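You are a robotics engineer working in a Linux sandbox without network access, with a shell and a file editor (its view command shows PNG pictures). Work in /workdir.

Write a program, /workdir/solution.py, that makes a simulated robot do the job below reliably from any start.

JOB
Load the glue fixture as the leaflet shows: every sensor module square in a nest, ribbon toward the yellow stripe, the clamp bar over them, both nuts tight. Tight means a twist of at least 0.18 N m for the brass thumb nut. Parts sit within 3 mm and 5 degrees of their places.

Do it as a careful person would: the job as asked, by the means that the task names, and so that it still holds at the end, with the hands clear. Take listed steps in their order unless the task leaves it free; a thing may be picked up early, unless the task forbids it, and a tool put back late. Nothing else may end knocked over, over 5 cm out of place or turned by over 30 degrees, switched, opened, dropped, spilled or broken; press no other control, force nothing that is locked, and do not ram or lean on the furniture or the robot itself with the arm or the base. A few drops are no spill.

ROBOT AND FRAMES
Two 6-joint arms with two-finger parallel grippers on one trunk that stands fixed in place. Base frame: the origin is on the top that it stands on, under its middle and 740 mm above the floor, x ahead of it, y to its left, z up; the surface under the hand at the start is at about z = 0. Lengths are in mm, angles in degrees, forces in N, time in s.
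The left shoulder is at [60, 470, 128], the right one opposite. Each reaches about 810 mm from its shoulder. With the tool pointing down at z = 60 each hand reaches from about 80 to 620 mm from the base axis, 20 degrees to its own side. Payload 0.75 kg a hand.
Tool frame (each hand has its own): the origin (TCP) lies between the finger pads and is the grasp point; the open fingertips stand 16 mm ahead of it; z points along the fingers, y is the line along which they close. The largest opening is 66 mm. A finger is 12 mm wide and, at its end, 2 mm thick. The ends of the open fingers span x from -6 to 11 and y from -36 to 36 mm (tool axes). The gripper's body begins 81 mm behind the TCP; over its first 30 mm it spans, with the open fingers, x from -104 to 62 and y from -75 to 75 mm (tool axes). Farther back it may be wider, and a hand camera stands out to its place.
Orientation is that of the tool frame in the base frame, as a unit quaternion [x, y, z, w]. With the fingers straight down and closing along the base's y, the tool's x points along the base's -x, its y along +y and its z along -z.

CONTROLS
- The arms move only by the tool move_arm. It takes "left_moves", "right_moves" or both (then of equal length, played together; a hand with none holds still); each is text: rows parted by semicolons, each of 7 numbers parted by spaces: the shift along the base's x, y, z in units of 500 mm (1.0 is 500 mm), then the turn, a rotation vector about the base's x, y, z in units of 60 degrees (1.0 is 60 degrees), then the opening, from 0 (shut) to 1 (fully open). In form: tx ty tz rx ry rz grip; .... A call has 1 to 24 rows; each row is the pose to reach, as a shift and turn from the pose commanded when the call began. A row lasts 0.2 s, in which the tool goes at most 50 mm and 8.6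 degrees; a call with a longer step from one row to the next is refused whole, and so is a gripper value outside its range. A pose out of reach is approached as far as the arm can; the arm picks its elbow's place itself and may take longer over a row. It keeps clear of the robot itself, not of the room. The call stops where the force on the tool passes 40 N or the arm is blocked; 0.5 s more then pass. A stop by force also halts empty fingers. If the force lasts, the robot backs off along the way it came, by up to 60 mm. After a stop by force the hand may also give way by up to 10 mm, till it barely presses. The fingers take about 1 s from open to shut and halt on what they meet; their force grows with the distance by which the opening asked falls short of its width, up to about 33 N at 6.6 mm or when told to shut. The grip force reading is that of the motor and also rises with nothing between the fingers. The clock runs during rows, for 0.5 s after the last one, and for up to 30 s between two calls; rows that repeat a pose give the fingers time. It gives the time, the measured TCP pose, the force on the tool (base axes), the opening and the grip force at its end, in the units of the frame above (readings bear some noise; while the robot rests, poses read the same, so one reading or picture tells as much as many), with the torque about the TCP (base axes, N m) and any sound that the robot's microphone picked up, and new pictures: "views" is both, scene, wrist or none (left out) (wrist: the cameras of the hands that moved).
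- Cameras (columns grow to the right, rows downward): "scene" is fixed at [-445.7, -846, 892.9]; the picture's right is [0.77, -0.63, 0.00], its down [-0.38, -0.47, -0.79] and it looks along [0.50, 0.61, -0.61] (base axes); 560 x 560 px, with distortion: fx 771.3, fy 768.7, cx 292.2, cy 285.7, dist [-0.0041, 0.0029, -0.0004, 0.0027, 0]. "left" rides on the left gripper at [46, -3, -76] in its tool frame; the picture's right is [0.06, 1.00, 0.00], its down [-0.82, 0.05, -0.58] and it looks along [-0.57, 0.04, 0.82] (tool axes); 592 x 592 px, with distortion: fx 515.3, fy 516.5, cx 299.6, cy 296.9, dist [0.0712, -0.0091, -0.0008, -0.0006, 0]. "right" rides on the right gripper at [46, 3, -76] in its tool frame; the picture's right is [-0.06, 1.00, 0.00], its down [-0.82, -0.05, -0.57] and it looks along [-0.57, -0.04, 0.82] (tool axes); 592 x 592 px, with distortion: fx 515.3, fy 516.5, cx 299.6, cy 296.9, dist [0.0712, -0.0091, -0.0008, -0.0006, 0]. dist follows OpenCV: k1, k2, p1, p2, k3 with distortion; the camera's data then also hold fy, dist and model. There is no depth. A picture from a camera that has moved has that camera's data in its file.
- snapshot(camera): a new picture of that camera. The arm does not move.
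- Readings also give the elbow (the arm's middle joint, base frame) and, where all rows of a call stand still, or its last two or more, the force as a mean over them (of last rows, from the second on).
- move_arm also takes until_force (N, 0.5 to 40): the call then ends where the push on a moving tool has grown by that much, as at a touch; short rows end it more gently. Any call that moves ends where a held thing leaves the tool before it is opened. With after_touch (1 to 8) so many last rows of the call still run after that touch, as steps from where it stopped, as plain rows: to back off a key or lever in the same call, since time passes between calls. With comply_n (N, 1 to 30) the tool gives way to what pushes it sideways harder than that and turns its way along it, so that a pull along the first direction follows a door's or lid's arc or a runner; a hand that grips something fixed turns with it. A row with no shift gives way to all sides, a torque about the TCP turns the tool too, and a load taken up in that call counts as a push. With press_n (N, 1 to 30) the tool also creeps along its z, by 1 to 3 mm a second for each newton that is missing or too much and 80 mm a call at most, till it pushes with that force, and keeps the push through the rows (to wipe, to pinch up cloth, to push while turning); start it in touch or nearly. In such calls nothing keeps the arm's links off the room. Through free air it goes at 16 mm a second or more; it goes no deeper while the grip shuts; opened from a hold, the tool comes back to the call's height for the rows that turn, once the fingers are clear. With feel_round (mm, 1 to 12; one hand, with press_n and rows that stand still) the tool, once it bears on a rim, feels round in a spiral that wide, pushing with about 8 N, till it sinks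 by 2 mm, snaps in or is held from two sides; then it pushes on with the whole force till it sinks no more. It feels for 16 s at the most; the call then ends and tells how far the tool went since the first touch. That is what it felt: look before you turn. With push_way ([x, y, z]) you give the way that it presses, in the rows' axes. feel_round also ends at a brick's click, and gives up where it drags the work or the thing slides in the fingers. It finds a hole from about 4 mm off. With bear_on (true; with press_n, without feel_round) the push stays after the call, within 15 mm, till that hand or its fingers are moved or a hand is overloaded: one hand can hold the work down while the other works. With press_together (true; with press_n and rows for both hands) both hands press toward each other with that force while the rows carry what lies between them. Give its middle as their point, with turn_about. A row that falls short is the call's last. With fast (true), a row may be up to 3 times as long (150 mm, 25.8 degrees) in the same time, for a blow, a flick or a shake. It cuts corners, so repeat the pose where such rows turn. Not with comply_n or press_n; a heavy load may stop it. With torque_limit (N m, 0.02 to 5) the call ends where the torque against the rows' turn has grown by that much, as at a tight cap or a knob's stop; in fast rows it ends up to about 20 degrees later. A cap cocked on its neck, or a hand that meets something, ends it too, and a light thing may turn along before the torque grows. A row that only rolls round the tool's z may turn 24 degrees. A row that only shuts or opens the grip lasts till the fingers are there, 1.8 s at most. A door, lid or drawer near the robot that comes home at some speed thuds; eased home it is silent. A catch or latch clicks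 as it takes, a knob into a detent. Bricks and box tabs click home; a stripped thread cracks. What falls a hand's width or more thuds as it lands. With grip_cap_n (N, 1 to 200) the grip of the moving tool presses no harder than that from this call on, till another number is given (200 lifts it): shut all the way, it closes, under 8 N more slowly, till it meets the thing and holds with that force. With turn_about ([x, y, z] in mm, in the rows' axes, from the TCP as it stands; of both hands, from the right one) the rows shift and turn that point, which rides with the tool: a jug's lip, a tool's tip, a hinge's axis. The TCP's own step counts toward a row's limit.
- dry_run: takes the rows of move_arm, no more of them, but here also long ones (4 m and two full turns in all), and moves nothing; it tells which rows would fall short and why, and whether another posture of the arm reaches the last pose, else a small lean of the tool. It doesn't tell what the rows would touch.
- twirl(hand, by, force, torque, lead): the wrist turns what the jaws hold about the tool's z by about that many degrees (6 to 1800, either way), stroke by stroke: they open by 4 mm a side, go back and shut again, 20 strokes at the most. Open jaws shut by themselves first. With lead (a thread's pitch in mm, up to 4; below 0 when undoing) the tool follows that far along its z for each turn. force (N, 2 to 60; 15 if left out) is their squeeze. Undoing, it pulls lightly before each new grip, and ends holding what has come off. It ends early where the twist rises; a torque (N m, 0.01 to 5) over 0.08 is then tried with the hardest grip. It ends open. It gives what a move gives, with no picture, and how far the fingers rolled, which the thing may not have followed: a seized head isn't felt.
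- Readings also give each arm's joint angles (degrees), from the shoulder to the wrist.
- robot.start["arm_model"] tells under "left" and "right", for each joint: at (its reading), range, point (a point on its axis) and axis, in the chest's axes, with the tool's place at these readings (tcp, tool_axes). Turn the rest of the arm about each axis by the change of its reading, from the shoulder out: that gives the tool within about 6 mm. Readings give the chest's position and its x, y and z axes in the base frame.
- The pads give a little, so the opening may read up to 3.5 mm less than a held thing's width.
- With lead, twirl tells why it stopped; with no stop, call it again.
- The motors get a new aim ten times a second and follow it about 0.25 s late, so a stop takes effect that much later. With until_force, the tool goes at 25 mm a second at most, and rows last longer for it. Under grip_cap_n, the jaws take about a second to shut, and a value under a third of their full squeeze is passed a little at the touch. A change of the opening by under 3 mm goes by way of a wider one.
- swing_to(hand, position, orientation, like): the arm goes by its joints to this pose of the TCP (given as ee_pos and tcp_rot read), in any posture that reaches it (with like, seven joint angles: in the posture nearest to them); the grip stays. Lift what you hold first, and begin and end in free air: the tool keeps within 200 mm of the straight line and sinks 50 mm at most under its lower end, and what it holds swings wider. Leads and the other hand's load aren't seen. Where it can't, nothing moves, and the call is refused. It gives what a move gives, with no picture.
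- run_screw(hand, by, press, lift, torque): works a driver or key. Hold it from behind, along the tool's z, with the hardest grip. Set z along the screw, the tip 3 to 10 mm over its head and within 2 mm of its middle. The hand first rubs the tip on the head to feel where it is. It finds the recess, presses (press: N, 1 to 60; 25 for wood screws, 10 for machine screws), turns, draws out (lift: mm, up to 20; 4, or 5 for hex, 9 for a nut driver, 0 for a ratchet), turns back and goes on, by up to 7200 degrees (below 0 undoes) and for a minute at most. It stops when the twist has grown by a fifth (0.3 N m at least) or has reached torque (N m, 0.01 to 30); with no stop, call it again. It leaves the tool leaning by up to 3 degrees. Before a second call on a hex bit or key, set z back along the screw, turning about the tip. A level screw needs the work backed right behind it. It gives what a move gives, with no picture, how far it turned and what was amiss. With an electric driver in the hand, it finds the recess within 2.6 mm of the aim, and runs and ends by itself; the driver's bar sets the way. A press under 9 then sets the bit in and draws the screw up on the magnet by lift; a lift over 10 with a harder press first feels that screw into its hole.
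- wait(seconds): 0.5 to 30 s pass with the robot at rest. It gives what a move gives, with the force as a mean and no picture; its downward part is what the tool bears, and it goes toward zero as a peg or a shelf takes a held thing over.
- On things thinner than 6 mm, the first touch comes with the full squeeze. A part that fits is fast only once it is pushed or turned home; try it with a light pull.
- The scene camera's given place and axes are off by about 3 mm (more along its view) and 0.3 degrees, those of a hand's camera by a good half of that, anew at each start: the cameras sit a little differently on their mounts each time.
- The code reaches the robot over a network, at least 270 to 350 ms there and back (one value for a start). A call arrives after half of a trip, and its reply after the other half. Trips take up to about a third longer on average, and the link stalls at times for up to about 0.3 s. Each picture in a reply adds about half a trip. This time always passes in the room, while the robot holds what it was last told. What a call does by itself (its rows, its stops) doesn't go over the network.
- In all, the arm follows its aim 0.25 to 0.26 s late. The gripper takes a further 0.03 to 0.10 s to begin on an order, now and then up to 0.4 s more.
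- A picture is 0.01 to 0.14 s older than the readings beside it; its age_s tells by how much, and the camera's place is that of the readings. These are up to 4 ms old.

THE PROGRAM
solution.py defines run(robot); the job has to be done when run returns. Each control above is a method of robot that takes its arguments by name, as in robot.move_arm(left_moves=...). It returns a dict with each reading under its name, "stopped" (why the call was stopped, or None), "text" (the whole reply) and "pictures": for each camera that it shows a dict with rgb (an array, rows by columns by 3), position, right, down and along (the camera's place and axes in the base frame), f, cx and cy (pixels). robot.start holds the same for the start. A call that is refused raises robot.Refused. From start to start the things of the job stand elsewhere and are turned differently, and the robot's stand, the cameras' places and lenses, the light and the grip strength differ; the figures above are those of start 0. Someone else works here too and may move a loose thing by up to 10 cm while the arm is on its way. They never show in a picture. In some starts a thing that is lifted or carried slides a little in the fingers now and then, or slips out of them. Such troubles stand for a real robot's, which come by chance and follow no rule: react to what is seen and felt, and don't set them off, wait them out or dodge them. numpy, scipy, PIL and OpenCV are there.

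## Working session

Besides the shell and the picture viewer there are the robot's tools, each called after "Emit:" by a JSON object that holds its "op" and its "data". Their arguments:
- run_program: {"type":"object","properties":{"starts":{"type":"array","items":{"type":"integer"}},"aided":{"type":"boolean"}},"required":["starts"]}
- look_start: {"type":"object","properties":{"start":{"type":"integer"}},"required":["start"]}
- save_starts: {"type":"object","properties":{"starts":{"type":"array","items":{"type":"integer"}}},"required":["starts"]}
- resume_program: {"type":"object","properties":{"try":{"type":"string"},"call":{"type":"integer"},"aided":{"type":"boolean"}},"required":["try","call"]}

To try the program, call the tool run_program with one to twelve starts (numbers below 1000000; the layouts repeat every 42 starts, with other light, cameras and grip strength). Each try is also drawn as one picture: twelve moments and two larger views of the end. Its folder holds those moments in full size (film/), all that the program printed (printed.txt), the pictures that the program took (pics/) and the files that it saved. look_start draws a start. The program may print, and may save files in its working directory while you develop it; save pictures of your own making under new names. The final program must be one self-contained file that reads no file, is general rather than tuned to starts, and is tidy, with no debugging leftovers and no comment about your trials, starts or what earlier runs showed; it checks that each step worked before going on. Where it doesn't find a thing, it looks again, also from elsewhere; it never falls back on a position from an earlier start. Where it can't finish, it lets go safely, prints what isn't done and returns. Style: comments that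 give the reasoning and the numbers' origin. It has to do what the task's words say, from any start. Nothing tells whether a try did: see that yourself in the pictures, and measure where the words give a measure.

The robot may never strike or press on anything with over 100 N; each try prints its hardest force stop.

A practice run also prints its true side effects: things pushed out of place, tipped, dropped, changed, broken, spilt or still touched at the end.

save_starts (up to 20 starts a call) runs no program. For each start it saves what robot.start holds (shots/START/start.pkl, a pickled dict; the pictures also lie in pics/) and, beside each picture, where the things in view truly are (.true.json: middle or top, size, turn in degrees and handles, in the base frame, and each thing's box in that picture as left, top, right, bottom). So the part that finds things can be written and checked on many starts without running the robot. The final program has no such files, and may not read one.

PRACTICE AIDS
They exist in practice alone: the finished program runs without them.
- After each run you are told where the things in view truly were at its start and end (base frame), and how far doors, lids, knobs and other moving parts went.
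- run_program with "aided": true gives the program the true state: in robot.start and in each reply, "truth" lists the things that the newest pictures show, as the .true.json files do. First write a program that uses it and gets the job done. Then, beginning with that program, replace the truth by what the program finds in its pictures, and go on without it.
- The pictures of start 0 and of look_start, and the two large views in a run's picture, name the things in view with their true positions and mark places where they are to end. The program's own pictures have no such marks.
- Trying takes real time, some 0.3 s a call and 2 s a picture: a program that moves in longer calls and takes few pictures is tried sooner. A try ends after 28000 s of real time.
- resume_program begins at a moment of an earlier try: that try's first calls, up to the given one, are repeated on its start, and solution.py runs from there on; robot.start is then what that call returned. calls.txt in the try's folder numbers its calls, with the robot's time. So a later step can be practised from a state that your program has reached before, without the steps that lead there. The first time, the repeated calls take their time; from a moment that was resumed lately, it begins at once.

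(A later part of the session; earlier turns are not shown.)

Emit:
{"op": "run_program", "data": {"starts": [8,12,18,19,20,21,23,24], "aided": true}}

```text
start 8: the program ran to its end; ended at 462 s after 211 calls; force stops 0; side effects: gf nut on the floor; picture: runs/033_start8/film.png
truly, at the start (base frame, mm): sensor module middle [279.0, 2.0, 14.0], turned 158.0 degrees; sensor module middle [54.0, 243.0, 14.0], turned 65.0 degrees; sensor module middle [367.0, 269.0, 14.0], turned 89.0 degrees; sensor module middle [211.0, 82.0, 32.0], turned -85.0 degrees; clamp bar middle [278.0, -261.0, 4.0], turned -89.0 degrees; brass thumb nut middle [44.0, 89.0, 8.0], turned 133.0 degrees; brass thumb nut middle [166.0, -254.0, 8.0], turned -39.0 degrees; leaflet middle [496.0, -37.0, 133.0], turned -109.0 degrees; blue carrier tray middle [210.0, 385.0, 4.0], turned -90.0 degrees
truly, at the end (base frame, mm): sensor module middle [311.0, 101.0, 11.0], turned -129.0 degrees; sensor module middle [119.0, 99.0, 14.0], turned 25.0 degrees; sensor module middle [314.0, 200.0, 14.0], turned 50.0 degrees; sensor module middle [200.0, 88.0, 33.0], turned -26.0 degrees; clamp bar middle [199.0, -69.0, 29.0], turned -81.0 degrees; brass thumb nut middle [60.0, 13.0, 8.0], turned 152.0 degrees; blue carrier tray middle [210.0, 385.0, 4.0], turned -90.0 degrees
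the thumb nut is not where it was
the thumb nut is not where it was

start 12: the program ran to its end; ended at 612 s after 277 calls; force stops 0; side effects: none; picture: runs/033_start12/film.png
truly, at the start (base frame, mm): sensor module middle [89.0, 199.0, 14.0], turned 179.0 degrees; sensor module middle [283.0, 585.0, 14.0], turned -20.0 degrees; sensor module middle [155.0, 174.0, 14.0], turned 66.0 degrees; sensor module middle [262.0, 124.0, 33.0], turned -81.0 degrees; clamp bar middle [409.0, -113.0, 4.0], turned -80.0 degrees; brass thumb nut middle [163.0, -186.0, 8.0], turned -161.0 degrees; brass thumb nut middle [200.0, -77.0, 8.0], turned -8.0 degrees; blue carrier tray middle [260.0, 435.0, 4.0], turned -90.0 degrees; leaflet middle [576.0, 165.0, 133.0], turned -89.0 degrees
truly, at the end (base frame, mm): sensor module middle [196.0, 99.0, 14.0], turned -76.0 degrees; sensor module middle [297.0, 281.0, 30.0], turned 52.0 degrees; sensor module middle [96.0, 158.0, 14.0], turned 47.0 degrees; sensor module middle [246.0, 218.0, 33.0], turned 28.0 degrees; clamp bar middle [400.0, -65.0, 4.0], turned -81.0 degrees; brass thumb nut middle [240.0, -51.0, 8.0], turned -132.0 degrees; brass thumb nut middle [369.0, 173.0, 8.0], turned 164.0 degrees; blue carrier tray middle [260.0, 435.0, 4.0], turned -90.0 degrees; leaflet middle [576.0, 165.0, 133.0], turned -89.0 degrees
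the clamp bar is not where it was

start 18: the program ran to its end; ended at 573 s after 271 calls; force stops 0; side effects: none; picture: runs/033_start18/film.png
truly, at the start (base frame, mm): sensor module middle [367.0, 124.0, 14.0], turned 32.0 degrees; sensor module middle [394.0, -28.0, 14.0], turned 48.0 degrees; sensor module middle [134.0, -119.0, 14.0], turned 178.0 degrees; sensor module middle [262.0, -176.0, 33.0], turned -81.0 degrees; clamp bar middle [350.0, -560.0, 4.0], turned -88.0 degrees; brass thumb nut middle [329.0, -59.0, 8.0], turned 69.0 degrees; brass thumb nut middle [277.0, -324.0, 8.0], turned 99.0 degrees; leaflet middle [551.0, -251.0, 133.0], turned -90.0 degrees
truly, at the end (base frame, mm): sensor module middle [356.0, -45.0, 14.0], turned -8.0 degrees; sensor module middle [412.0, -95.0, 14.0], turned 45.0 degrees; sensor module middle [161.0, -55.0, 14.0], turned -39.0 degrees; sensor module middle [177.0, -158.0, 10.0], turned -68.0 degrees; clamp bar middle [287.0, -168.0, 29.0], turned -80.0 degrees; brass thumb nut middle [389.0, -123.0, 8.0], turned 78.0 degrees; leaflet middle [551.0, -251.0, 133.0], turned -90.0 degrees
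the sensor module is not where it was

start 19: the program ran to its end; ended at 620 s after 288 calls; force stops 0; side effects: none; picture: runs/033_start19/film.png
truly, at the start (base frame, mm): sensor module middle [308.0, 170.0, 14.0], turned -140.0 degrees; sensor module middle [317.0, 114.0, 14.0], turned 6.0 degrees; sensor module middle [131.0, 127.0, 14.0], turned -54.0 degrees; sensor module middle [212.0, -76.0, 33.0], turned -81.0 degrees; clamp bar middle [112.0, -204.0, 4.0], turned 112.0 degrees; brass thumb nut middle [360.0, -56.0, 8.0], turned -78.0 degrees; brass thumb nut middle [414.0, -433.0, 8.0], turned 145.0 degrees; leaflet middle [506.0, -145.0, 133.0], turned -86.0 degrees; blue carrier tray middle [210.0, 235.0, 4.0], turned -90.0 degrees
truly, at the end (base frame, mm): sensor module middle [274.0, 111.0, 9.0], turned 133.0 degrees; sensor module middle [284.0, -96.0, 11.0], turned 77.0 degrees; sensor module middle [253.0, -87.0, 26.0], turned -93.0 degrees; sensor module middle [129.0, -43.0, 14.0], turned -58.0 degrees; clamp bar middle [149.0, -67.0, 25.0], turned -114.0 degrees; brass thumb nut middle [308.0, -121.0, 8.0], turned -27.0 degrees; brass thumb nut middle [291.0, -29.0, 8.0], turned -146.0 degrees; blue carrier tray middle [210.0, 235.0, 4.0], turned -90.0 degrees; leaflet middle [506.0, -145.0, 133.0], turned -86.0 degrees

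start 20: the program ran to its end; ended at 633 s after 396 calls; force stops 0; side effects: none; picture: runs/033_start20/film.png
truly, at the start (base frame, mm): sensor module middle [261.0, 377.0, 14.0], turned -10.0 degrees; sensor module middle [400.0, 270.0, 14.0], turned 111.0 degrees; sensor module middle [298.0, 179.0, 14.0], turned 172.0 degrees; sensor module middle [212.0, -76.0, 33.0], turned -81.0 degrees; clamp bar middle [357.0, -367.0, 4.0], turned -46.0 degrees; brass thumb nut middle [167.0, -300.0, 8.0], turned 167.0 degrees; brass thumb nut middle [57.0, -314.0, 8.0], turned 164.0 degrees; leaflet middle [469.0, 2.0, 133.0], turned -82.0 degrees; blue carrier tray middle [210.0, 235.0, 4.0], turned -90.0 degrees
truly, at the end (base frame, mm): sensor module middle [242.0, 106.0, 11.0], turned -61.0 degrees; sensor module middle [400.0, 270.0, 14.0], turned 111.0 degrees; sensor module middle [340.0, 72.0, 11.0], turned 10.0 degrees; sensor module middle [211.0, -66.0, 33.0], turned -70.0 degrees; clamp bar middle [310.0, -153.0, 4.0], turned -78.0 degrees; brass thumb nut middle [193.0, -292.0, 8.0], turned -158.0 degrees; brass thumb nut middle [148.0, -84.0, 13.0], turned 91.0 degrees; blue carrier tray middle [210.0, 235.0, 4.0], turned -90.0 degrees
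there is no room to grip the thumb nut that way
there is no room to grip the thumb nut that way

start 21: the program ran to its end; ended at 652 s after 310 calls; force stops 0; side effects: none; picture: runs/033_start21/film.png
truly, at the start (base frame, mm): sensor module middle [55.0, 73.0, 14.0], turned 175.0 degrees; sensor module middle [323.0, 49.0, 14.0], turned -78.0 degrees; sensor module middle [76.0, 273.0, 14.0], turned 138.0 degrees; sensor module middle [209.0, -33.0, 33.0], turned -83.0 degrees; clamp bar middle [261.0, -351.0, 4.0], turned -166.0 degrees; brass thumb nut middle [154.0, -238.0, 8.0], turned 10.0 degrees; brass thumb nut middle [308.0, -252.0, 8.0], turned 125.0 degrees; leaflet middle [493.0, 47.0, 133.0], turned -87.0 degrees; blue carrier tray middle [210.0, 285.0, 4.0], turned -90.0 degrees
truly, at the end (base frame, mm): sensor module middle [117.0, 38.0, 14.0], turned 108.0 degrees; sensor module middle [332.0, 58.0, 11.0], turned -84.0 degrees; sensor module middle [180.0, 102.0, 29.0], turned 62.0 degrees; sensor module middle [207.0, 9.0, 27.0], turned -46.0 degrees; clamp bar middle [280.0, -87.0, 12.0], turned -97.0 degrees; brass thumb nut middle [153.0, -129.0, 13.0], turned -92.0 degrees; brass thumb nut middle [312.0, -207.0, 8.0], turned 31.0 degrees; blue carrier tray middle [210.0, 285.0, 4.0], turned -90.0 degrees
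the fingers did not shut on the sensor module as they should

start 23: the program ran to its end; ended at 551 s after 259 calls; force stops 0; side effects: none; picture: runs/033_start23/film.png
truly, at the start (base frame, mm): sensor module middle [352.0, -4.0, 14.0], turned 57.0 degrees; sensor module middle [354.0, 178.0, 14.0], turned -15.0 degrees; sensor module middle [155.0, 77.0, 14.0], turned 71.0 degrees; sensor module middle [262.0, -126.0, 33.0], turned -81.0 degrees; clamp bar middle [286.0, -422.0, 4.0], turned -108.0 degrees; brass thumb nut middle [159.0, -228.0, 8.0], turned 12.0 degrees; brass thumb nut middle [449.0, -319.0, 8.0], turned -41.0 degrees; blue carrier tray middle [260.0, 185.0, 4.0], turned -90.0 degrees
truly, at the end (base frame, mm): sensor module middle [332.0, -13.0, 14.0], turned 64.0 degrees; sensor module middle [354.0, 178.0, 14.0], turned -15.0 degrees; sensor module middle [182.0, 44.0, 14.0], turned 59.0 degrees; sensor module middle [264.0, -84.0, 33.0], turned -56.0 degrees; clamp bar middle [317.0, -232.0, 13.0], turned -95.0 degrees; brass thumb nut middle [214.0, -280.0, 13.0], turned -71.0 degrees; brass thumb nut middle [382.0, -48.0, 8.0], turned -20.0 degrees; blue carrier tray middle [260.0, 185.0, 4.0], turned -90.0 degrees
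the sensor module is not where it was

start 24: the program ran to its end; ended at 426 s after 220 calls; force stops 0; side effects: none; picture: runs/033_start24/film.png
truly, at the start (base frame, mm): sensor module middle [313.0, 281.0, 14.0], turned 123.0 degrees; sensor module middle [127.0, 358.0, 14.0], turned -34.0 degrees; sensor module middle [257.0, 102.0, 14.0], turned 95.0 degrees; sensor module middle [162.0, -76.0, 33.0], turned -81.0 degrees; clamp bar middle [201.0, -351.0, 4.0], turned -100.0 degrees; brass thumb nut middle [-26.0, -299.0, 8.0], turned 88.0 degrees; brass thumb nut middle [264.0, -86.0, 8.0], turned 115.0 degrees; leaflet middle [444.0, 4.0, 133.0], turned -88.0 degrees; blue carrier tray middle [160.0, 235.0, 4.0], turned -90.0 degrees
truly, at the end (base frame, mm): sensor module middle [313.0, 281.0, 14.0], turned 123.0 degrees; sensor module middle [127.0, 358.0, 14.0], turned -34.0 degrees; sensor module middle [257.0, 102.0, 14.0], turned 95.0 degrees; sensor module middle [159.0, -107.0, 33.0], turned -35.0 degrees; clamp bar middle [241.0, -242.0, 4.0], turned -99.0 degrees; brass thumb nut middle [-12.0, -266.0, 10.0], turned 74.0 degrees; brass thumb nut middle [250.0, 2.0, 8.0], turned 113.0 degrees; blue carrier tray middle [160.0, 235.0, 4.0], turned -90.0 degrees
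the sensor module is not where it was
the right arm finds no clear way to [ -17. -260.   89.]
the sensor module is not where it was
there is no room to grip the sensor module that way
```

```bash
cd /workdir; grep -hE "LANDED" runs/033_*/dev.txt | sed -E 's/ +/ /g; s/\.0//g' | sort -k4,5 | cut -c1-130; grep -E "TROUBLE" runs/033_*/dev.txt | cut -c1-160
```

```text
[200 389s] LANDED clamp bar from [ 227.6 -162. 0. ] ([236, -298, 4], -101, 0, [0, 8])
[207 449s] LANDED clamp bar from [206.3 66.8 0. ] ([199, -69, 29], -81, 46, [0, 58])
[219 422s] LANDED clamp bar from [204.1 -99.8 0. ] ([241, -242, 4], -99, 0, [0, 8])
[251 536s] LANDED clamp bar from [ 358.7 -293.1 0. ] ([384, -385, 4], -89, 0, [0, 8])
[256 544s] LANDED clamp bar from [ 267.4 -111.6 0. ] ([317, -232, 13], -95, 25, [0, 27])
[262 568s] LANDED clamp bar from [ 150.8 -116.6 0. ] ([138, -149, 18], 168, 6, [0, 36])
[270 570s] LANDED clamp bar from [ 257. -153. 0.] ([287, -168, 29], -80, 3, [19, 40])
[272 595s] LANDED clamp bar from [338.3 76.2 0. ] ([400, -65, 4], -81, 0, [0, 8])
[282 592s] LANDED clamp bar from [233.7 -24.3 0. ] ([293, -144, 4], -120, 0, [0, 8])
[285 611s] LANDED clamp bar from [203.8 -56.7 0. ] ([149, -67, 25], -114, 18, [0, 49])
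[306 639s] LANDED clamp bar from [211.6 2.3 0. ] ([280, -87, 12], -97, 20, [0, 24])
[375 593s] LANDED clamp bar from [217.8 -55. 0. ] ([309, -157, 10], -76, 3, [0, 20])
[395 628s] LANDED clamp bar from [232. -69. 0.] ([310, -153, 4], -78, 0, [0, 8])
[100 245s] LANDED sensor module from [202.3 28.2 0. ] ([118, 100, 14], 26, 0, [0, 27])
[103 258s] LANDED sensor module from [ 206.3 -126.2 0. ] ([284, -96, 11], 77, 90, [0, 22])
[116 235s] LANDED sensor module from [255.4 42.3 0. ] ([273, 70, 14], -91, 0, [0, 27])
[118 294s] LANDED sensor module from [261.4 -28.5 0. ] ([334, 51, 11], -82, 90, [0, 22])
[120 285s] LANDED sensor module from [ 255.8 -127.7 0. ] ([275, -157, 28], -12, 87, [16, 39])
[122 285s] LANDED sensor module from [264.4 155.1 0. ] ([314, 200, 14], 50, 0, [0, 27])
[135 305s] LANDED sensor module from [227.2 -39.3 0. ] ([182, 44, 14], 59, 0, [0, 27])
[136 276s] LANDED sensor module from [210.4 -47.7 0. ] ([211, -66, 33], -70, 9, [16, 49])
[139 331s] LANDED sensor module from [239. 168.5 0. ] ([189, 171, 14], 46, 0, [0, 27])
[143 323s] LANDED sensor module from [212.3 74.8 0. ] ([200, 88, 33], -26, 0, [20, 47])
[148 343s] LANDED sensor module from [207.3 -10.6 0. ] ([165, -70, 26], -51, 10, [10, 43])
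[164 392s] LANDED sensor module from [209.7 70.9 0. ] ([207, 9, 27], -46, 125, [7, 46])
[165 372s] LANDED sensor module from [258.8 -79. 0. ] ([356, -45, 14], -8, 0, [0, 27])
[182 412s] LANDED sensor module from [233.7 89.4 0. ] ([196, 99, 14], -76, 0, [0, 27])
[185 404s] LANDED sensor module from [173. 132.7 0. ] ([119, 99, 14], 25, 0, [0, 27])
[193 433s] LANDED sensor module from [205.3 -72. 0. ] ([140, -5, 14], -65, 0, [0, 27])
[208 453s] LANDED sensor module from [257.6 -31.5 0. ] ([264, -84, 33], -56, 9, [16, 49])
[209 345s] LANDED sensor module from [190.5 -2.7 0. ] ([242, 106, 11], -61, 90, [0, 22])
[209 459s] LANDED sensor module from [ 255.2 -126.9 0. ] ([161, -55, 14], -39, 0, [0, 27])
[227 500s] LANDED sensor module from [250.9 209.7 0. ] ([96, 158, 14], 47, 0, [0, 27])
[236 506s] LANDED sensor module from [200.8 82.8 0. ] ([180, 102, 29], 62, 21, [12, 45])
[240 526s] LANDED sensor module from [ 206.2 -127.9 0. ] ([205, -88, 26], 56, 136, [5, 48])
[326 486s] LANDED sensor module from [245.6 -8.7 0. ] ([340, 72, 11], 10, 90, [0, 22])
[55 169s] LANDED sensor module from [147.2 16.6 0. ] ([117, 38, 14], 108, 0, [0, 27])
[71 199s] LANDED sensor module from [ 163.7 -121.9 0. ] ([159, -107, 33], -35, 0, [20, 47])
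[73 193s] LANDED sensor module from [286.2 -49.9 0. ] ([332, -13, 14], 64, 0, [0, 27])
[76 203s] LANDED sensor module from [254.4 75.9 0. ] ([311, 101, 11], -129, 90, [0, 22])
[76 205s] LANDED sensor module from [ 212.5 -154.3 0. ] ([198, -142, 14], 90, 0, [0, 27])
[77 209s] LANDED sensor module from [269.4 40.9 0. ] ([274, 111, 9], 133, 112, [-6, 25])
[77 213s] LANDED sensor module from [290.2 252.3 0. ] ([297, 281, 30], 52, 0, [16, 43])
[95 233s] LANDED sensor module from [ 258.2 -127.6 0. ] ([261, -124, 33], -39, 0, [20, 47])
[97 249s] LANDED sensor module from [270.2 224.5 0. ] ([246, 218, 33], 28, 0, [20, 47])
[101 250s] LANDED thumb nut from [ 256.1 -271.9 0. ] ([273, -307, 8], 98, 0, [0, 15])
[114 268s] LANDED thumb nut from [ 212.9 -223.9 0. ] ([190, -222, 8], 63, 0, [0, 15])
[120 294s] LANDED thumb nut from [288.1 215.9 0. ] ([343, 89, 8], 10, 0, [0, 15])
[126 304s] LANDED thumb nut from [ 256.4 -195.9 0. ] ([306, -230, 8], -119, 0, [0, 15])
[129 267s] LANDED thumb nut from [ 59.5 -78.7 0. ] ([-12, -266, 10], 74, 37, [-6, 26])
[141 322s] LANDED thumb nut from [ 273.7 -310.7 0. ] ([273, -307, 8], 96, 0, [0, 15])
[142 346s] LANDED thumb nut from [ 151.7 -116.5 0. ] ([157, -150, 8], -164, 0, [0, 15])
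[153 322s] LANDED thumb nut from [200.2 27.7 0. ] ([250, 2, 8], 113, 180, [0, 15])
[159 352s] LANDED thumb nut from [323.6 -60. 0. ] ([344, -80, 8], 115, 0, [0, 15])
[159 368s] LANDED thumb nut from [274.3 261.9 0. ] ([369, 173, 8], 164, 180, [0, 15])
[164 363s] LANDED thumb nut from [202.9 -21.6 0. ] ([60, 13, 8], 152, 0, [0, 15])
[172 394s] LANDED thumb nut from [225. 50.4 0. ] ([303, -65, 8], -103, 0, [0, 15])
[186 410s] LANDED thumb nut from [245.2 -45.2 0. ] ([214, -280, 13], -71, 90, [-5, 31])
[188 419s] LANDED thumb nut from [264.3 -38.8 0. ] ([389, -123, 8], 78, 180, [0, 15])
[190 446s] LANDED thumb nut from [ 205.8 -122.7 0. ] ([153, -129, 13], -92, 90, [-5, 31])
[204 456s] LANDED thumb nut from [238.2 -38.9 0. ] ([189, -115, 8], 178, 0, [0, 15])
[217 482s] LANDED thumb nut from [244.1 28.3 0. ] ([291, -29, 8], -146, 180, [0, 15])
[232 501s] LANDED thumb nut from [ 290.8 -168.1 0. ] ([296, -209, 20], 37, 0, [12, 27])
[233 502s] LANDED thumb nut from [300.2 -32.2 0. ] ([382, -48, 8], -20, 0, [0, 15])
[249 546s] LANDED thumb nut from [272.3 28.3 0. ] ([240, -51, 8], -132, 180, [0, 15])
[259 551s] LANDED thumb nut from [ 207. -120.1 0. ] ([312, -207, 8], 31, 180, [0, 15])
[301 433s] LANDED thumb nut from [ 152.8 -181.9 0. ] ([132, -190, 8], 61, 0, [0, 15])
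[352 546s] LANDED thumb nut from [178.4 -5.2 0. ] ([148, -84, 13], 91, 90, [-4, 30])
[51 153s] LANDED thumb nut from [ 161. -100.9 0. ] ([165, -170, 8], -167, 0, [0, 15])
[52 162s] LANDED thumb nut from [229.5 -3.9 0. ] ([239, -19, 8], 23, 0, [0, 15])
[53 158s] LANDED thumb nut from [ 358.3 -158.8 0. ] ([391, -187, 8], -130, 0, [0, 15])
[54 165s] LANDED thumb nut from [ 220.5 -153.1 0. ] ([308, -121, 8], -27, 180, [0, 15])
[55 166s] LANDED thumb nut from [266.3 -35.4 0. ] ([282, -35, 20], -94, 0, [12, 27])
[56 164s] LANDED thumb nut from [209.3 -29.7 0. ] ([137, -16, 8], 28, 0, [0, 15])
[91 185s] LANDED thumb nut from [ 195.6 -203.7 0. ] ([193, -292, 8], -158, 180, [0, 15])
[92 239s] LANDED thumb nut from [ 152.7 -150.7 0. ] ([156, -219, 8], 18, 0, [0, 15])
runs/033_start12/dev.txt:[275 604s] TROUBLE the clamp bar is not where it was
runs/033_start18/dev.txt:[78 210s] TROUBLE the sensor module is not where it was
runs/033_start20/dev.txt:[172 296s] TROUBLE there is no room to grip the thumb nut that way
runs/033_start20/dev.txt:[246 372s] TROUBLE there is no room to grip the thumb nut that way
runs/033_start21/dev.txt:[70 199s] TROUBLE the fingers did not shut on the sensor module as they should
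runs/033_start23/dev.txt:[162 361s] TROUBLE the sensor module is not where it was
runs/033_start24/dev.txt:[74 209s] TROUBLE the sensor module is not where it was
runs/033_start24/dev.txt:[129 267s] TROUBLE the right arm finds no clear way to [ -17. -260.   89.]
runs/033_start24/dev.txt:[132 277s] TROUBLE the sensor module is not where it was
runs/033_start24/dev.txt:[166 345s] TROUBLE there is no room to grip the sensor module that way
runs/033_start8/dev.txt:[102 250s] TROUBLE the thumb nut is not where it was
runs/033_start8/dev.txt:[124 289s] TROUBLE the thumb nut is not where it was
```

```bash
cd /workdir && ls && wc -l src/*.py && cat mk.sh && ls runs | tail -30
```

```text
a.txt
b.txt
cal009.pkl
dev.py
devwrap.py
dropper.py
dryB.pkl
e1.py
ed.py
ev.sh
exp_dyn.py
exp_fric.py
exp_survey.py
gb.pkl
kin_dev.py
lagdata.pkl
lib.py
m.png
m2.png
m3.png
mk.sh
mkres.py
models_dev.py
montage.py
p.sh
pics
probe.py
probe_head.py
res.py
resume_state.py
runs
shots
show.sh
skipmod.py
solution.py
src
src_016
src_021
src_022
start0
stats.py
t1.py
t10.py
t11.py
t12.py
t13.py
t14.py
t15.py
t16.py
t17.py
t18.py
t2.py
t20.py
t21.py
t22.py
t23.py
t24.py
t25.py
t26.py
t27.py
t28.py
t29.py
t3.py
t30.py
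t4.py
t5.py
t6.py
t7.py
t8.py
t9.py
tmp.png
  111 src/10_geometry.py
   83 src/20_shapes.py
   93 src/25_models.py
  157 src/30_fitting.py
   68 src/35_kinematics.py
  216 src/40_arm.py
  174 src/45_views.py
  196 src/50_scene.py
  190 src/60_planning.py
  279 src/70_handling.py
  208 src/80_job.py
   12 src/90_run.py
 1787 total
#!/bin/bash
cd /workdir; cat src/[1-9]*.py devwrap.py "$@" > solution.py; python -c "import ast;ast.parse(open('solution.py').read())"; python -m pyflakes solution.py 2>/dev/null | head
022_start2
022_start3
022_start4
022_start7
022_start8
023_start7
024_start7
025_start0
025_start1
025_start17
025_start22
025_start3
025_start30
025_start7
025_start9
026_start7
027_start7
028_start7
029_start4
030_start4
031_start4
032_start4
033_start12
033_start18
033_start19
033_start20
033_start21
033_start23
033_start24
033_start8
```

```bash
cd /workdir && cat src/10_geometry.py src/20_shapes.py src/25_models.py
```

```text
import copy
import functools

import cv2
import numpy as np
from scipy.optimize import minimize
from scipy.spatial import ConvexHull
from scipy.spatial.transform import Rotation

# ---------------------------------------------------------------- poses
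# A pose is a 4x4 matrix; lengths are in mm, angles in degrees.


def pose(position=(0, 0, 0), turn=(0, 0, 0)):
    T = np.eye(4)
    T[:3, :3] = Rotation.from_rotvec(np.array(turn, float), degrees=True).as_matrix()
    T[:3, 3] = position
    return T


def flat(x, y, z=0.0, yaw=0.0):
    return pose((x, y, z), (0, 0, yaw))


def moved(T, x=0.0, y=0.0, z=0.0):
    return pose((x, y, z)) @ T


def inv(T):
    return np.linalg.inv(T)


def apply(T, points):
    return np.asarray(points, float) @ T[:3, :3].T + T[:3, 3]


def turn_of(T):
    return Rotation.from_matrix(T[:3, :3]).as_rotvec(degrees=True)


def yaw_of(T):
    return np.degrees(np.arctan2(T[1, 0], T[0, 0]))


def tilt_of(T):
    return np.degrees(np.arccos(np.clip(T[2, 2], -1, 1)))


def wrap(angle):
    return (angle + 180) % 360 - 180


def norm(v):
    return float(np.linalg.norm(v))


def unit(v):
    return v / (np.linalg.norm(v, axis=-1, keepdims=True) + 1e-12)


# ---------------------------------------------------------------- pictures


class Picture:
    """One picture with its lens; `pose` is the camera's place as the robot gives it."""

    def __init__(self, data):
        self.rgb = np.asarray(data["rgb"])
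        self.image = cv2.GaussianBlur(self.rgb.astype(np.float32), (0, 0), 0.7)
        self.palette = LOG_COLOUR
        self.height, self.width = self.rgb.shape[:2]
        self.f = float(data["f"])
        self.K = np.array([[self.f, 0, data["cx"]], [0, data.get("fy", self.f), data["cy"]], [0, 0, 1]])
        self.dist = np.array(data.get("dist", np.zeros(5)), float)
        u, _, v = np.linalg.svd(np.array([data["right"], data["down"], data["along"]], float).T)
        self.pose = np.eye(4)
        self.pose[:3, :3] = u @ v
        self.pose[:3, 3] = data["position"]

    def project(self, points):
        """Pixels of points in the camera's frame; points far outside the view stay far outside."""
        z = np.maximum(points[..., 2], 1e-3)
        x, y = points[..., 0] / z, points[..., 1] / z
        r = np.minimum(x * x + y * y, 1.5)
        k1, k2, p1, p2, k3 = self.dist
        g = 1 + r * (k1 + r * (k2 + r * k3))
        xc, yc = np.clip(x, -1, 1), np.clip(y, -1, 1)
        u = x * g + 2 * p1 * xc * yc + p2 * (r + 2 * xc * xc)
        v = y * g + p1 * (r + 2 * yc * yc) + 2 * p2 * xc * yc
        return np.stack([self.K[0, 0] * u + self.K[0, 2], self.K[1, 1] * v + self.K[1, 2]], -1)

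    def rays(self, pixels):
        pixels = np.ascontiguousarray(pixels, float).reshape(-1, 1, 2)
        n = cv2.undistortPoints(pixels, self.K, self.dist).reshape(-1, 2)
        return unit(np.c_[n, np.ones(len(n))])

    def inside(self, pixels, margin=2):
        u, v = pixels[..., 0], pixels[..., 1]
        return (u >= margin) & (v >= margin) & (u <= self.width - 1 - margin) & (v <= self.height - 1 - margin)

    def sample(self, pixels, image=None):
        """Colours at a 2-D array of pixel places."""
        pixels = np.clip(pixels, -5, 5000).astype(np.float32)
        return cv2.remap(self.image if image is None else image, pixels[..., 0], pixels[..., 1],
                         cv2.INTER_LINEAR, borderMode=cv2.BORDER_REPLICATE)

    def on_plane(self, pixels, z, camera=None):
        """Where the rays of these pixels meet the level plane at height z."""
        camera = self.pose if camera is None else camera
        rays = self.rays(pixels) @ camera[:3, :3].T
        return camera[:3, 3] + rays * ((z - camera[2, 3]) / np.minimum(rays[:, 2], -1e-3))[:, None]


# ---------------------------------------------------------------- shapes
# Colours under neutral light. Only the ratios between them are used, so brightness and colour cast drop out.
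COLOURS = {
    "table": (92, 122, 106), "steel": (160, 160, 160), "steel side": (105, 105, 105), "mat": (52, 52, 54),
    "rim": (180, 130, 48), "stripe": (190, 162, 36), "housing": (165, 160, 155), "board": (32, 80, 52),
    "chip": (48, 48, 48), "lens": (52, 50, 44), "plug": (45, 105, 185), "ribbon": (120, 105, 55),
    "brass": (140, 108, 40), "bar": (56, 56, 62), "bar side": (34, 36, 38), "finger": (34, 36, 35),
    "tray": (60, 90, 135), "paper": (200, 195, 180),
}
MATERIAL = {name: k for k, name in enumerate(COLOURS)}
LOG_COLOUR = np.log(np.array(list(COLOURS.values()), float))


def box(x0, x1, y0, y1, z0, z1):
    return [(x, y, z) for x in (x0, x1) for y in (y0, y1) for z in (z0, z1)]


def lathe(x, y, profile, sides=20):
    """A convex round body about an upright axis; the profile lists (radius, height)."""
    a = np.arange(sides) * 2 * np.pi / sides
    grow = 2 / (1 + np.cos(np.pi / sides))  # so the polygon has the circle's mean radius
    return [(x + grow * r * c, y + grow * r * s, z) for r, z in profile for c, s in zip(np.cos(a), np.sin(a))]


class Shape:
    """A thing as a union of convex pieces, each of one material, given as (material, corner points)."""

    def __init__(self, pieces):
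        planes, edges, spheres = [], [], []
        for k, (_, points) in enumerate(pieces):
            points = np.array(points, float)
            hull = ConvexHull(points)
            faces = hull.equations
            planes.append(np.unique(faces.round(6) + 0.0, axis=0))
            for i, others in enumerate(hull.neighbors):
                for corner, j in enumerate(others):
                    if i < j and faces[i, :3] @ faces[j, :3] < 0.9999:
                        a, b = points[np.delete(hull.simplices[i], corner)]
                        edges.append(np.r_[a, b, faces[i], faces[j], k])
            middle = (points.min(0) + points.max(0)) / 2
            spheres.append(np.r_[middle, np.linalg.norm(points - middle, axis=1).max()])
        self.planes, self.edges, self.spheres = planes, np.array(edges), np.array(spheres)
        self.material = np.array([MATERIAL[name] for name, _ in pieces])
        self.corners = np.vstack([points for _, points in pieces])

    def cast(self, T, rays):
        """For rays from the camera (T: the thing's pose there): the distance to the first piece met, and that piece."""
        eye, rays = inv(T)[:3, 3], rays @ T[:3, :3]
        depth, piece = np.full(len(rays), np.inf), np.full(len(rays), -1)
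        offset = self.spheres[:, :3] - eye
        near = (offset ** 2).sum(1)[:, None] - (offset @ rays.T) ** 2 < self.spheres[:, 3:] ** 2
        for k in np.flatnonzero(near.any(1)):
            ids = np.flatnonzero(near[k])
            planes = self.planes[k]
            slope = planes[:, :3] @ rays[ids].T
            slope[np.abs(slope) < 1e-9] = 1e-9
            reach = -(planes[:, :3] @ eye + planes[:, 3])[:, None] / slope
            enter = np.where(slope < 0, reach, -np.inf).max(0)
            hit = (enter < np.where(slope > 0, reach, np.inf).min(0)) & (enter > 0) & (enter < depth[ids])
            depth[ids[hit]], piece[ids[hit]] = enter[hit], k
        return depth, piece

    def gap(self, T, balls, limit):
        """The least distance, up to `limit`, between the shape at pose T and balls given as (x, y, z, radius)."""
        centres, radii = apply(inv(T), balls[:, :3]), balls[:, 3]
        rough = np.linalg.norm(centres[:, None] - self.spheres[:, :3], axis=2) - self.spheres[:, 3] - radii[:, None]
        for k in np.flatnonzero(rough.min(0) < limit):
            planes = self.planes[k]
            outside = (centres @ planes[:, :3].T + planes[:, 3]).max(1) - radii
            limit = min(limit, np.maximum(outside, rough[:, k]).min())
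        return limit


def cast(things, rays):
    """Distance and material along each ray in a list of (shape, pose in the camera); the table lies behind all."""
    depth, material = np.full(len(rays), np.inf), np.full(len(rays), MATERIAL["table"])
    for shape, T in things:
        d, piece = shape.cast(T, rays)
        nearer = d < depth
        depth[nearer], material[nearer] = d[nearer], shape.material[piece[nearer]]
    return depth, material


# The dimensions below were measured from camera pictures of the parts, to about 0.2 mm.
# Fixture frame: origin under the plate's middle, x toward the yellow stripe, y along the row of nests.
NEST_YS, NEST_FLOOR, RIM_TOP = (75, 25, -25, -75), 16.0, 20.3
STUD_YS, COLLAR_TOP, STUD_TOP = (118, -118), 28.0, 44.0
BAR_THICK, NUT_WIDTH = 8.0, 25.5


def fixture_shape():
    pieces = [("steel side", box(-47.4, 47.4, -137.3, 137.3, 0, 11.3)),
              ("steel", box(-47.4, 47.4, -137.3, 137.3, 11.3, 12.1)),
              ("mat", box(-24.85, 24.85, -99.85, 99.85, 12.1, NEST_FLOOR)),
              ("stripe", box(29.1, 44.9, -99.85, 99.85, 12.1, 12.3))]
    # A rim's section (outward, up): a low wall with a flared lead-in.
    section = [(0, NEST_FLOOR), (0, 18.7), (1.9, RIM_TOP), (2.87, 19.45), (2, NEST_FLOOR)]
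    for y in NEST_YS:
        for s in (-1, 1):
            pieces.append(("rim", [(s * (17.8 + o), y + e * 14.4, z) for o, z in section for e in (-1, 1)]))
            pieces.append(("rim", [(e * 20.5, y + s * (11.8 + o), z) for o, z in section for e in (-1, 1)]))
    for y in STUD_YS:
        pieces += [("steel side", lathe(0, y, [(7.9, 12.1), (7.9, COLLAR_TOP - 0.6)])),
                   ("steel", lathe(0, y, [(7.9, COLLAR_TOP - 0.6), (7.3, COLLAR_TOP)])),
                   ("steel", lathe(0, y, [(3, COLLAR_TOP), (3, STUD_TOP - 0.7), (2.3, STUD_TOP)], 12))]
    return Shape(pieces)


def module_shape():
    """Origin under the middle, x toward the ribbon: a seated module has the fixture's axes."""
    def ring(a, b, z):
        return [(i * x, j * y, z) for x, y in ((a, b - 0.6), (a - 0.6, b)) for i in (-1, 1) for j in (-1, 1)]
    return Shape([("board", box(-16.9, 16.9, -10.9, 10.9, 0, 2.9)),
                  ("housing", ring(16.25, 10.15, 2.9) + ring(16.25, 10.15, 10.8) + ring(15.75, 9.65, 11.3)),
                  ("board", box(-15.2, -5.6, -9, -0.75, 11.3, 11.6)),
                  ("housing", lathe(3.5, 0, [(8.1, 11.3), (8.1, 16.4)])),
                  ("lens", lathe(3.5, 0, [(7.3, 16.4), (5, 17.5)])),
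                  ("lens", lathe(3.5, 0, [(5, 17.5), (5, 25.6)])),
                  ("chip", box(12.35, 15.9, -1, 6.8, 11.3, 12.3)),
                  ("plug", box(13.35, 14.9, 0.4, 5.5, 12.3, 13.5)),
                  ("ribbon", [(x + t, y, z) for x, z in ((13, 13.5), (10, 27)) for t in (0, 0.5) for y in (1, 4.6)])])


def bar_shape():
    """Origin under the middle, x toward the yellow edge: the fitted bar has the fixture's axes."""
    ys = [-129.8] + [y + s * 9.8 for y in NEST_YS[::-1] for s in (-1, 1)] + [129.8]
    pieces = [("stripe", box(18.2, 22.9, -100, 100, BAR_THICK, BAR_THICK + 0.1))]
    for material, z0, z1 in (("bar side", 0, BAR_THICK - 0.3), ("bar", BAR_THICK - 0.3, BAR_THICK)):
        pieces += [(material, box(-22.9, -5.9, -129.8, 129.8, z0, z1)),
                   (material, box(17.1, 22.9, -129.8, 129.8, z0, z1))]
        pieces += [(material, box(-5.9, 17.1, a, b, z0, z1)) for a, b in zip(ys[::2], ys[1::2])]
    pieces += [("bar side", lathe(0, y, [(3.6, BAR_THICK), (3.6, BAR_THICK + 0.05)], 12)) for y in STUD_YS]
    return Shape(pieces)


def nut_shape():
    """Origin under the boss that the knurled disc stands on."""
    return Shape([("brass", lathe(0, 0, [(7, 0), (7, 5)], 12)),
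                  ("brass", lathe(0, 0, [(12, 5), (12.75, 5.7), (12.75, 14.3), (12, 15)], 24))])


def leaflet_shape():
    """An A3 card that leans back by 27 degrees; origin under the middle of its lower edge, x toward its back."""
    return Shape([("paper", [(x, y, z) for x, z in ((0, 0), (135, 265), (193, 0)) for y in (-210, 210)])])


def stand_shape():
    """The robot's own trunk (foot, block and backward leaning pole) and the bases of its arms, in the base frame."""
    pieces = [lathe(0, 0, [(48, 0), (48, 45)], 12), lathe(0, 0, [(34, 45), (34, 105)], 12),
              lathe(0, 0, [(24, 105)], 12) + lathe(-135, 0, [(24, 500)], 12)]
    for y in (470, -470):
        pieces += [lathe(60, y, [(105, 0), (105, 18)], 12), lathe(60, y, [(72, 18), (56, 80), (56, 150)], 12)]
    return Shape([("finger", points) for points in pieces])


TIP_Z, TIP_X = 15.7, 3.5  # the middle of the fingertips' edge, in the tool's frame


def finger_shape(opening):
    section = [(8.5, 0, TIP_Z), (-1.5, 0, TIP_Z), (8.5, 1.6, TIP_Z), (-1.5, 1.6, TIP_Z),
               (-24.8, 6.3, -50), (22, 6.3, -50), (23, 25, -50), (-24.8, 25, -50)]
    return Shape([("finger", [(x, s * (opening / 2 + y), z) for x, y, z in section]) for s in (-1, 1)])


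@functools.lru_cache(64)
def hand_balls(opening):
    """The hand as balls (x, y, z, radius) in the tool's frame: points on the fingers, closest near their tips."""
    balls = [(TIP_X - 5 * t + a * (5 + 18.5 * t), s * (opening / 2 + y), TIP_Z - 65.7 * t, 0)
             for t in np.linspace(0, 1, 11) ** 1.7 for y in (6.3 * t, 1.6 + 23.4 * t)
             for a in np.linspace(-1, 1, 5) for s in (-1, 1)]
    for s in (-1, 1):  # the fingers' carriages and their rail
        balls += [(0, s * (opening / 2 + 20), -76, 26), (0, s * 24, -105, 36), (0, s * 20, -145, 34)]
    # The housing that stands out on one side, the camera on the other, and the wrist.
    return np.array(balls + [(-80, 0, -110, 32), (-50, 0, -115, 28), (46, 0, -88, 18), (0, 0, -200, 42)])
```

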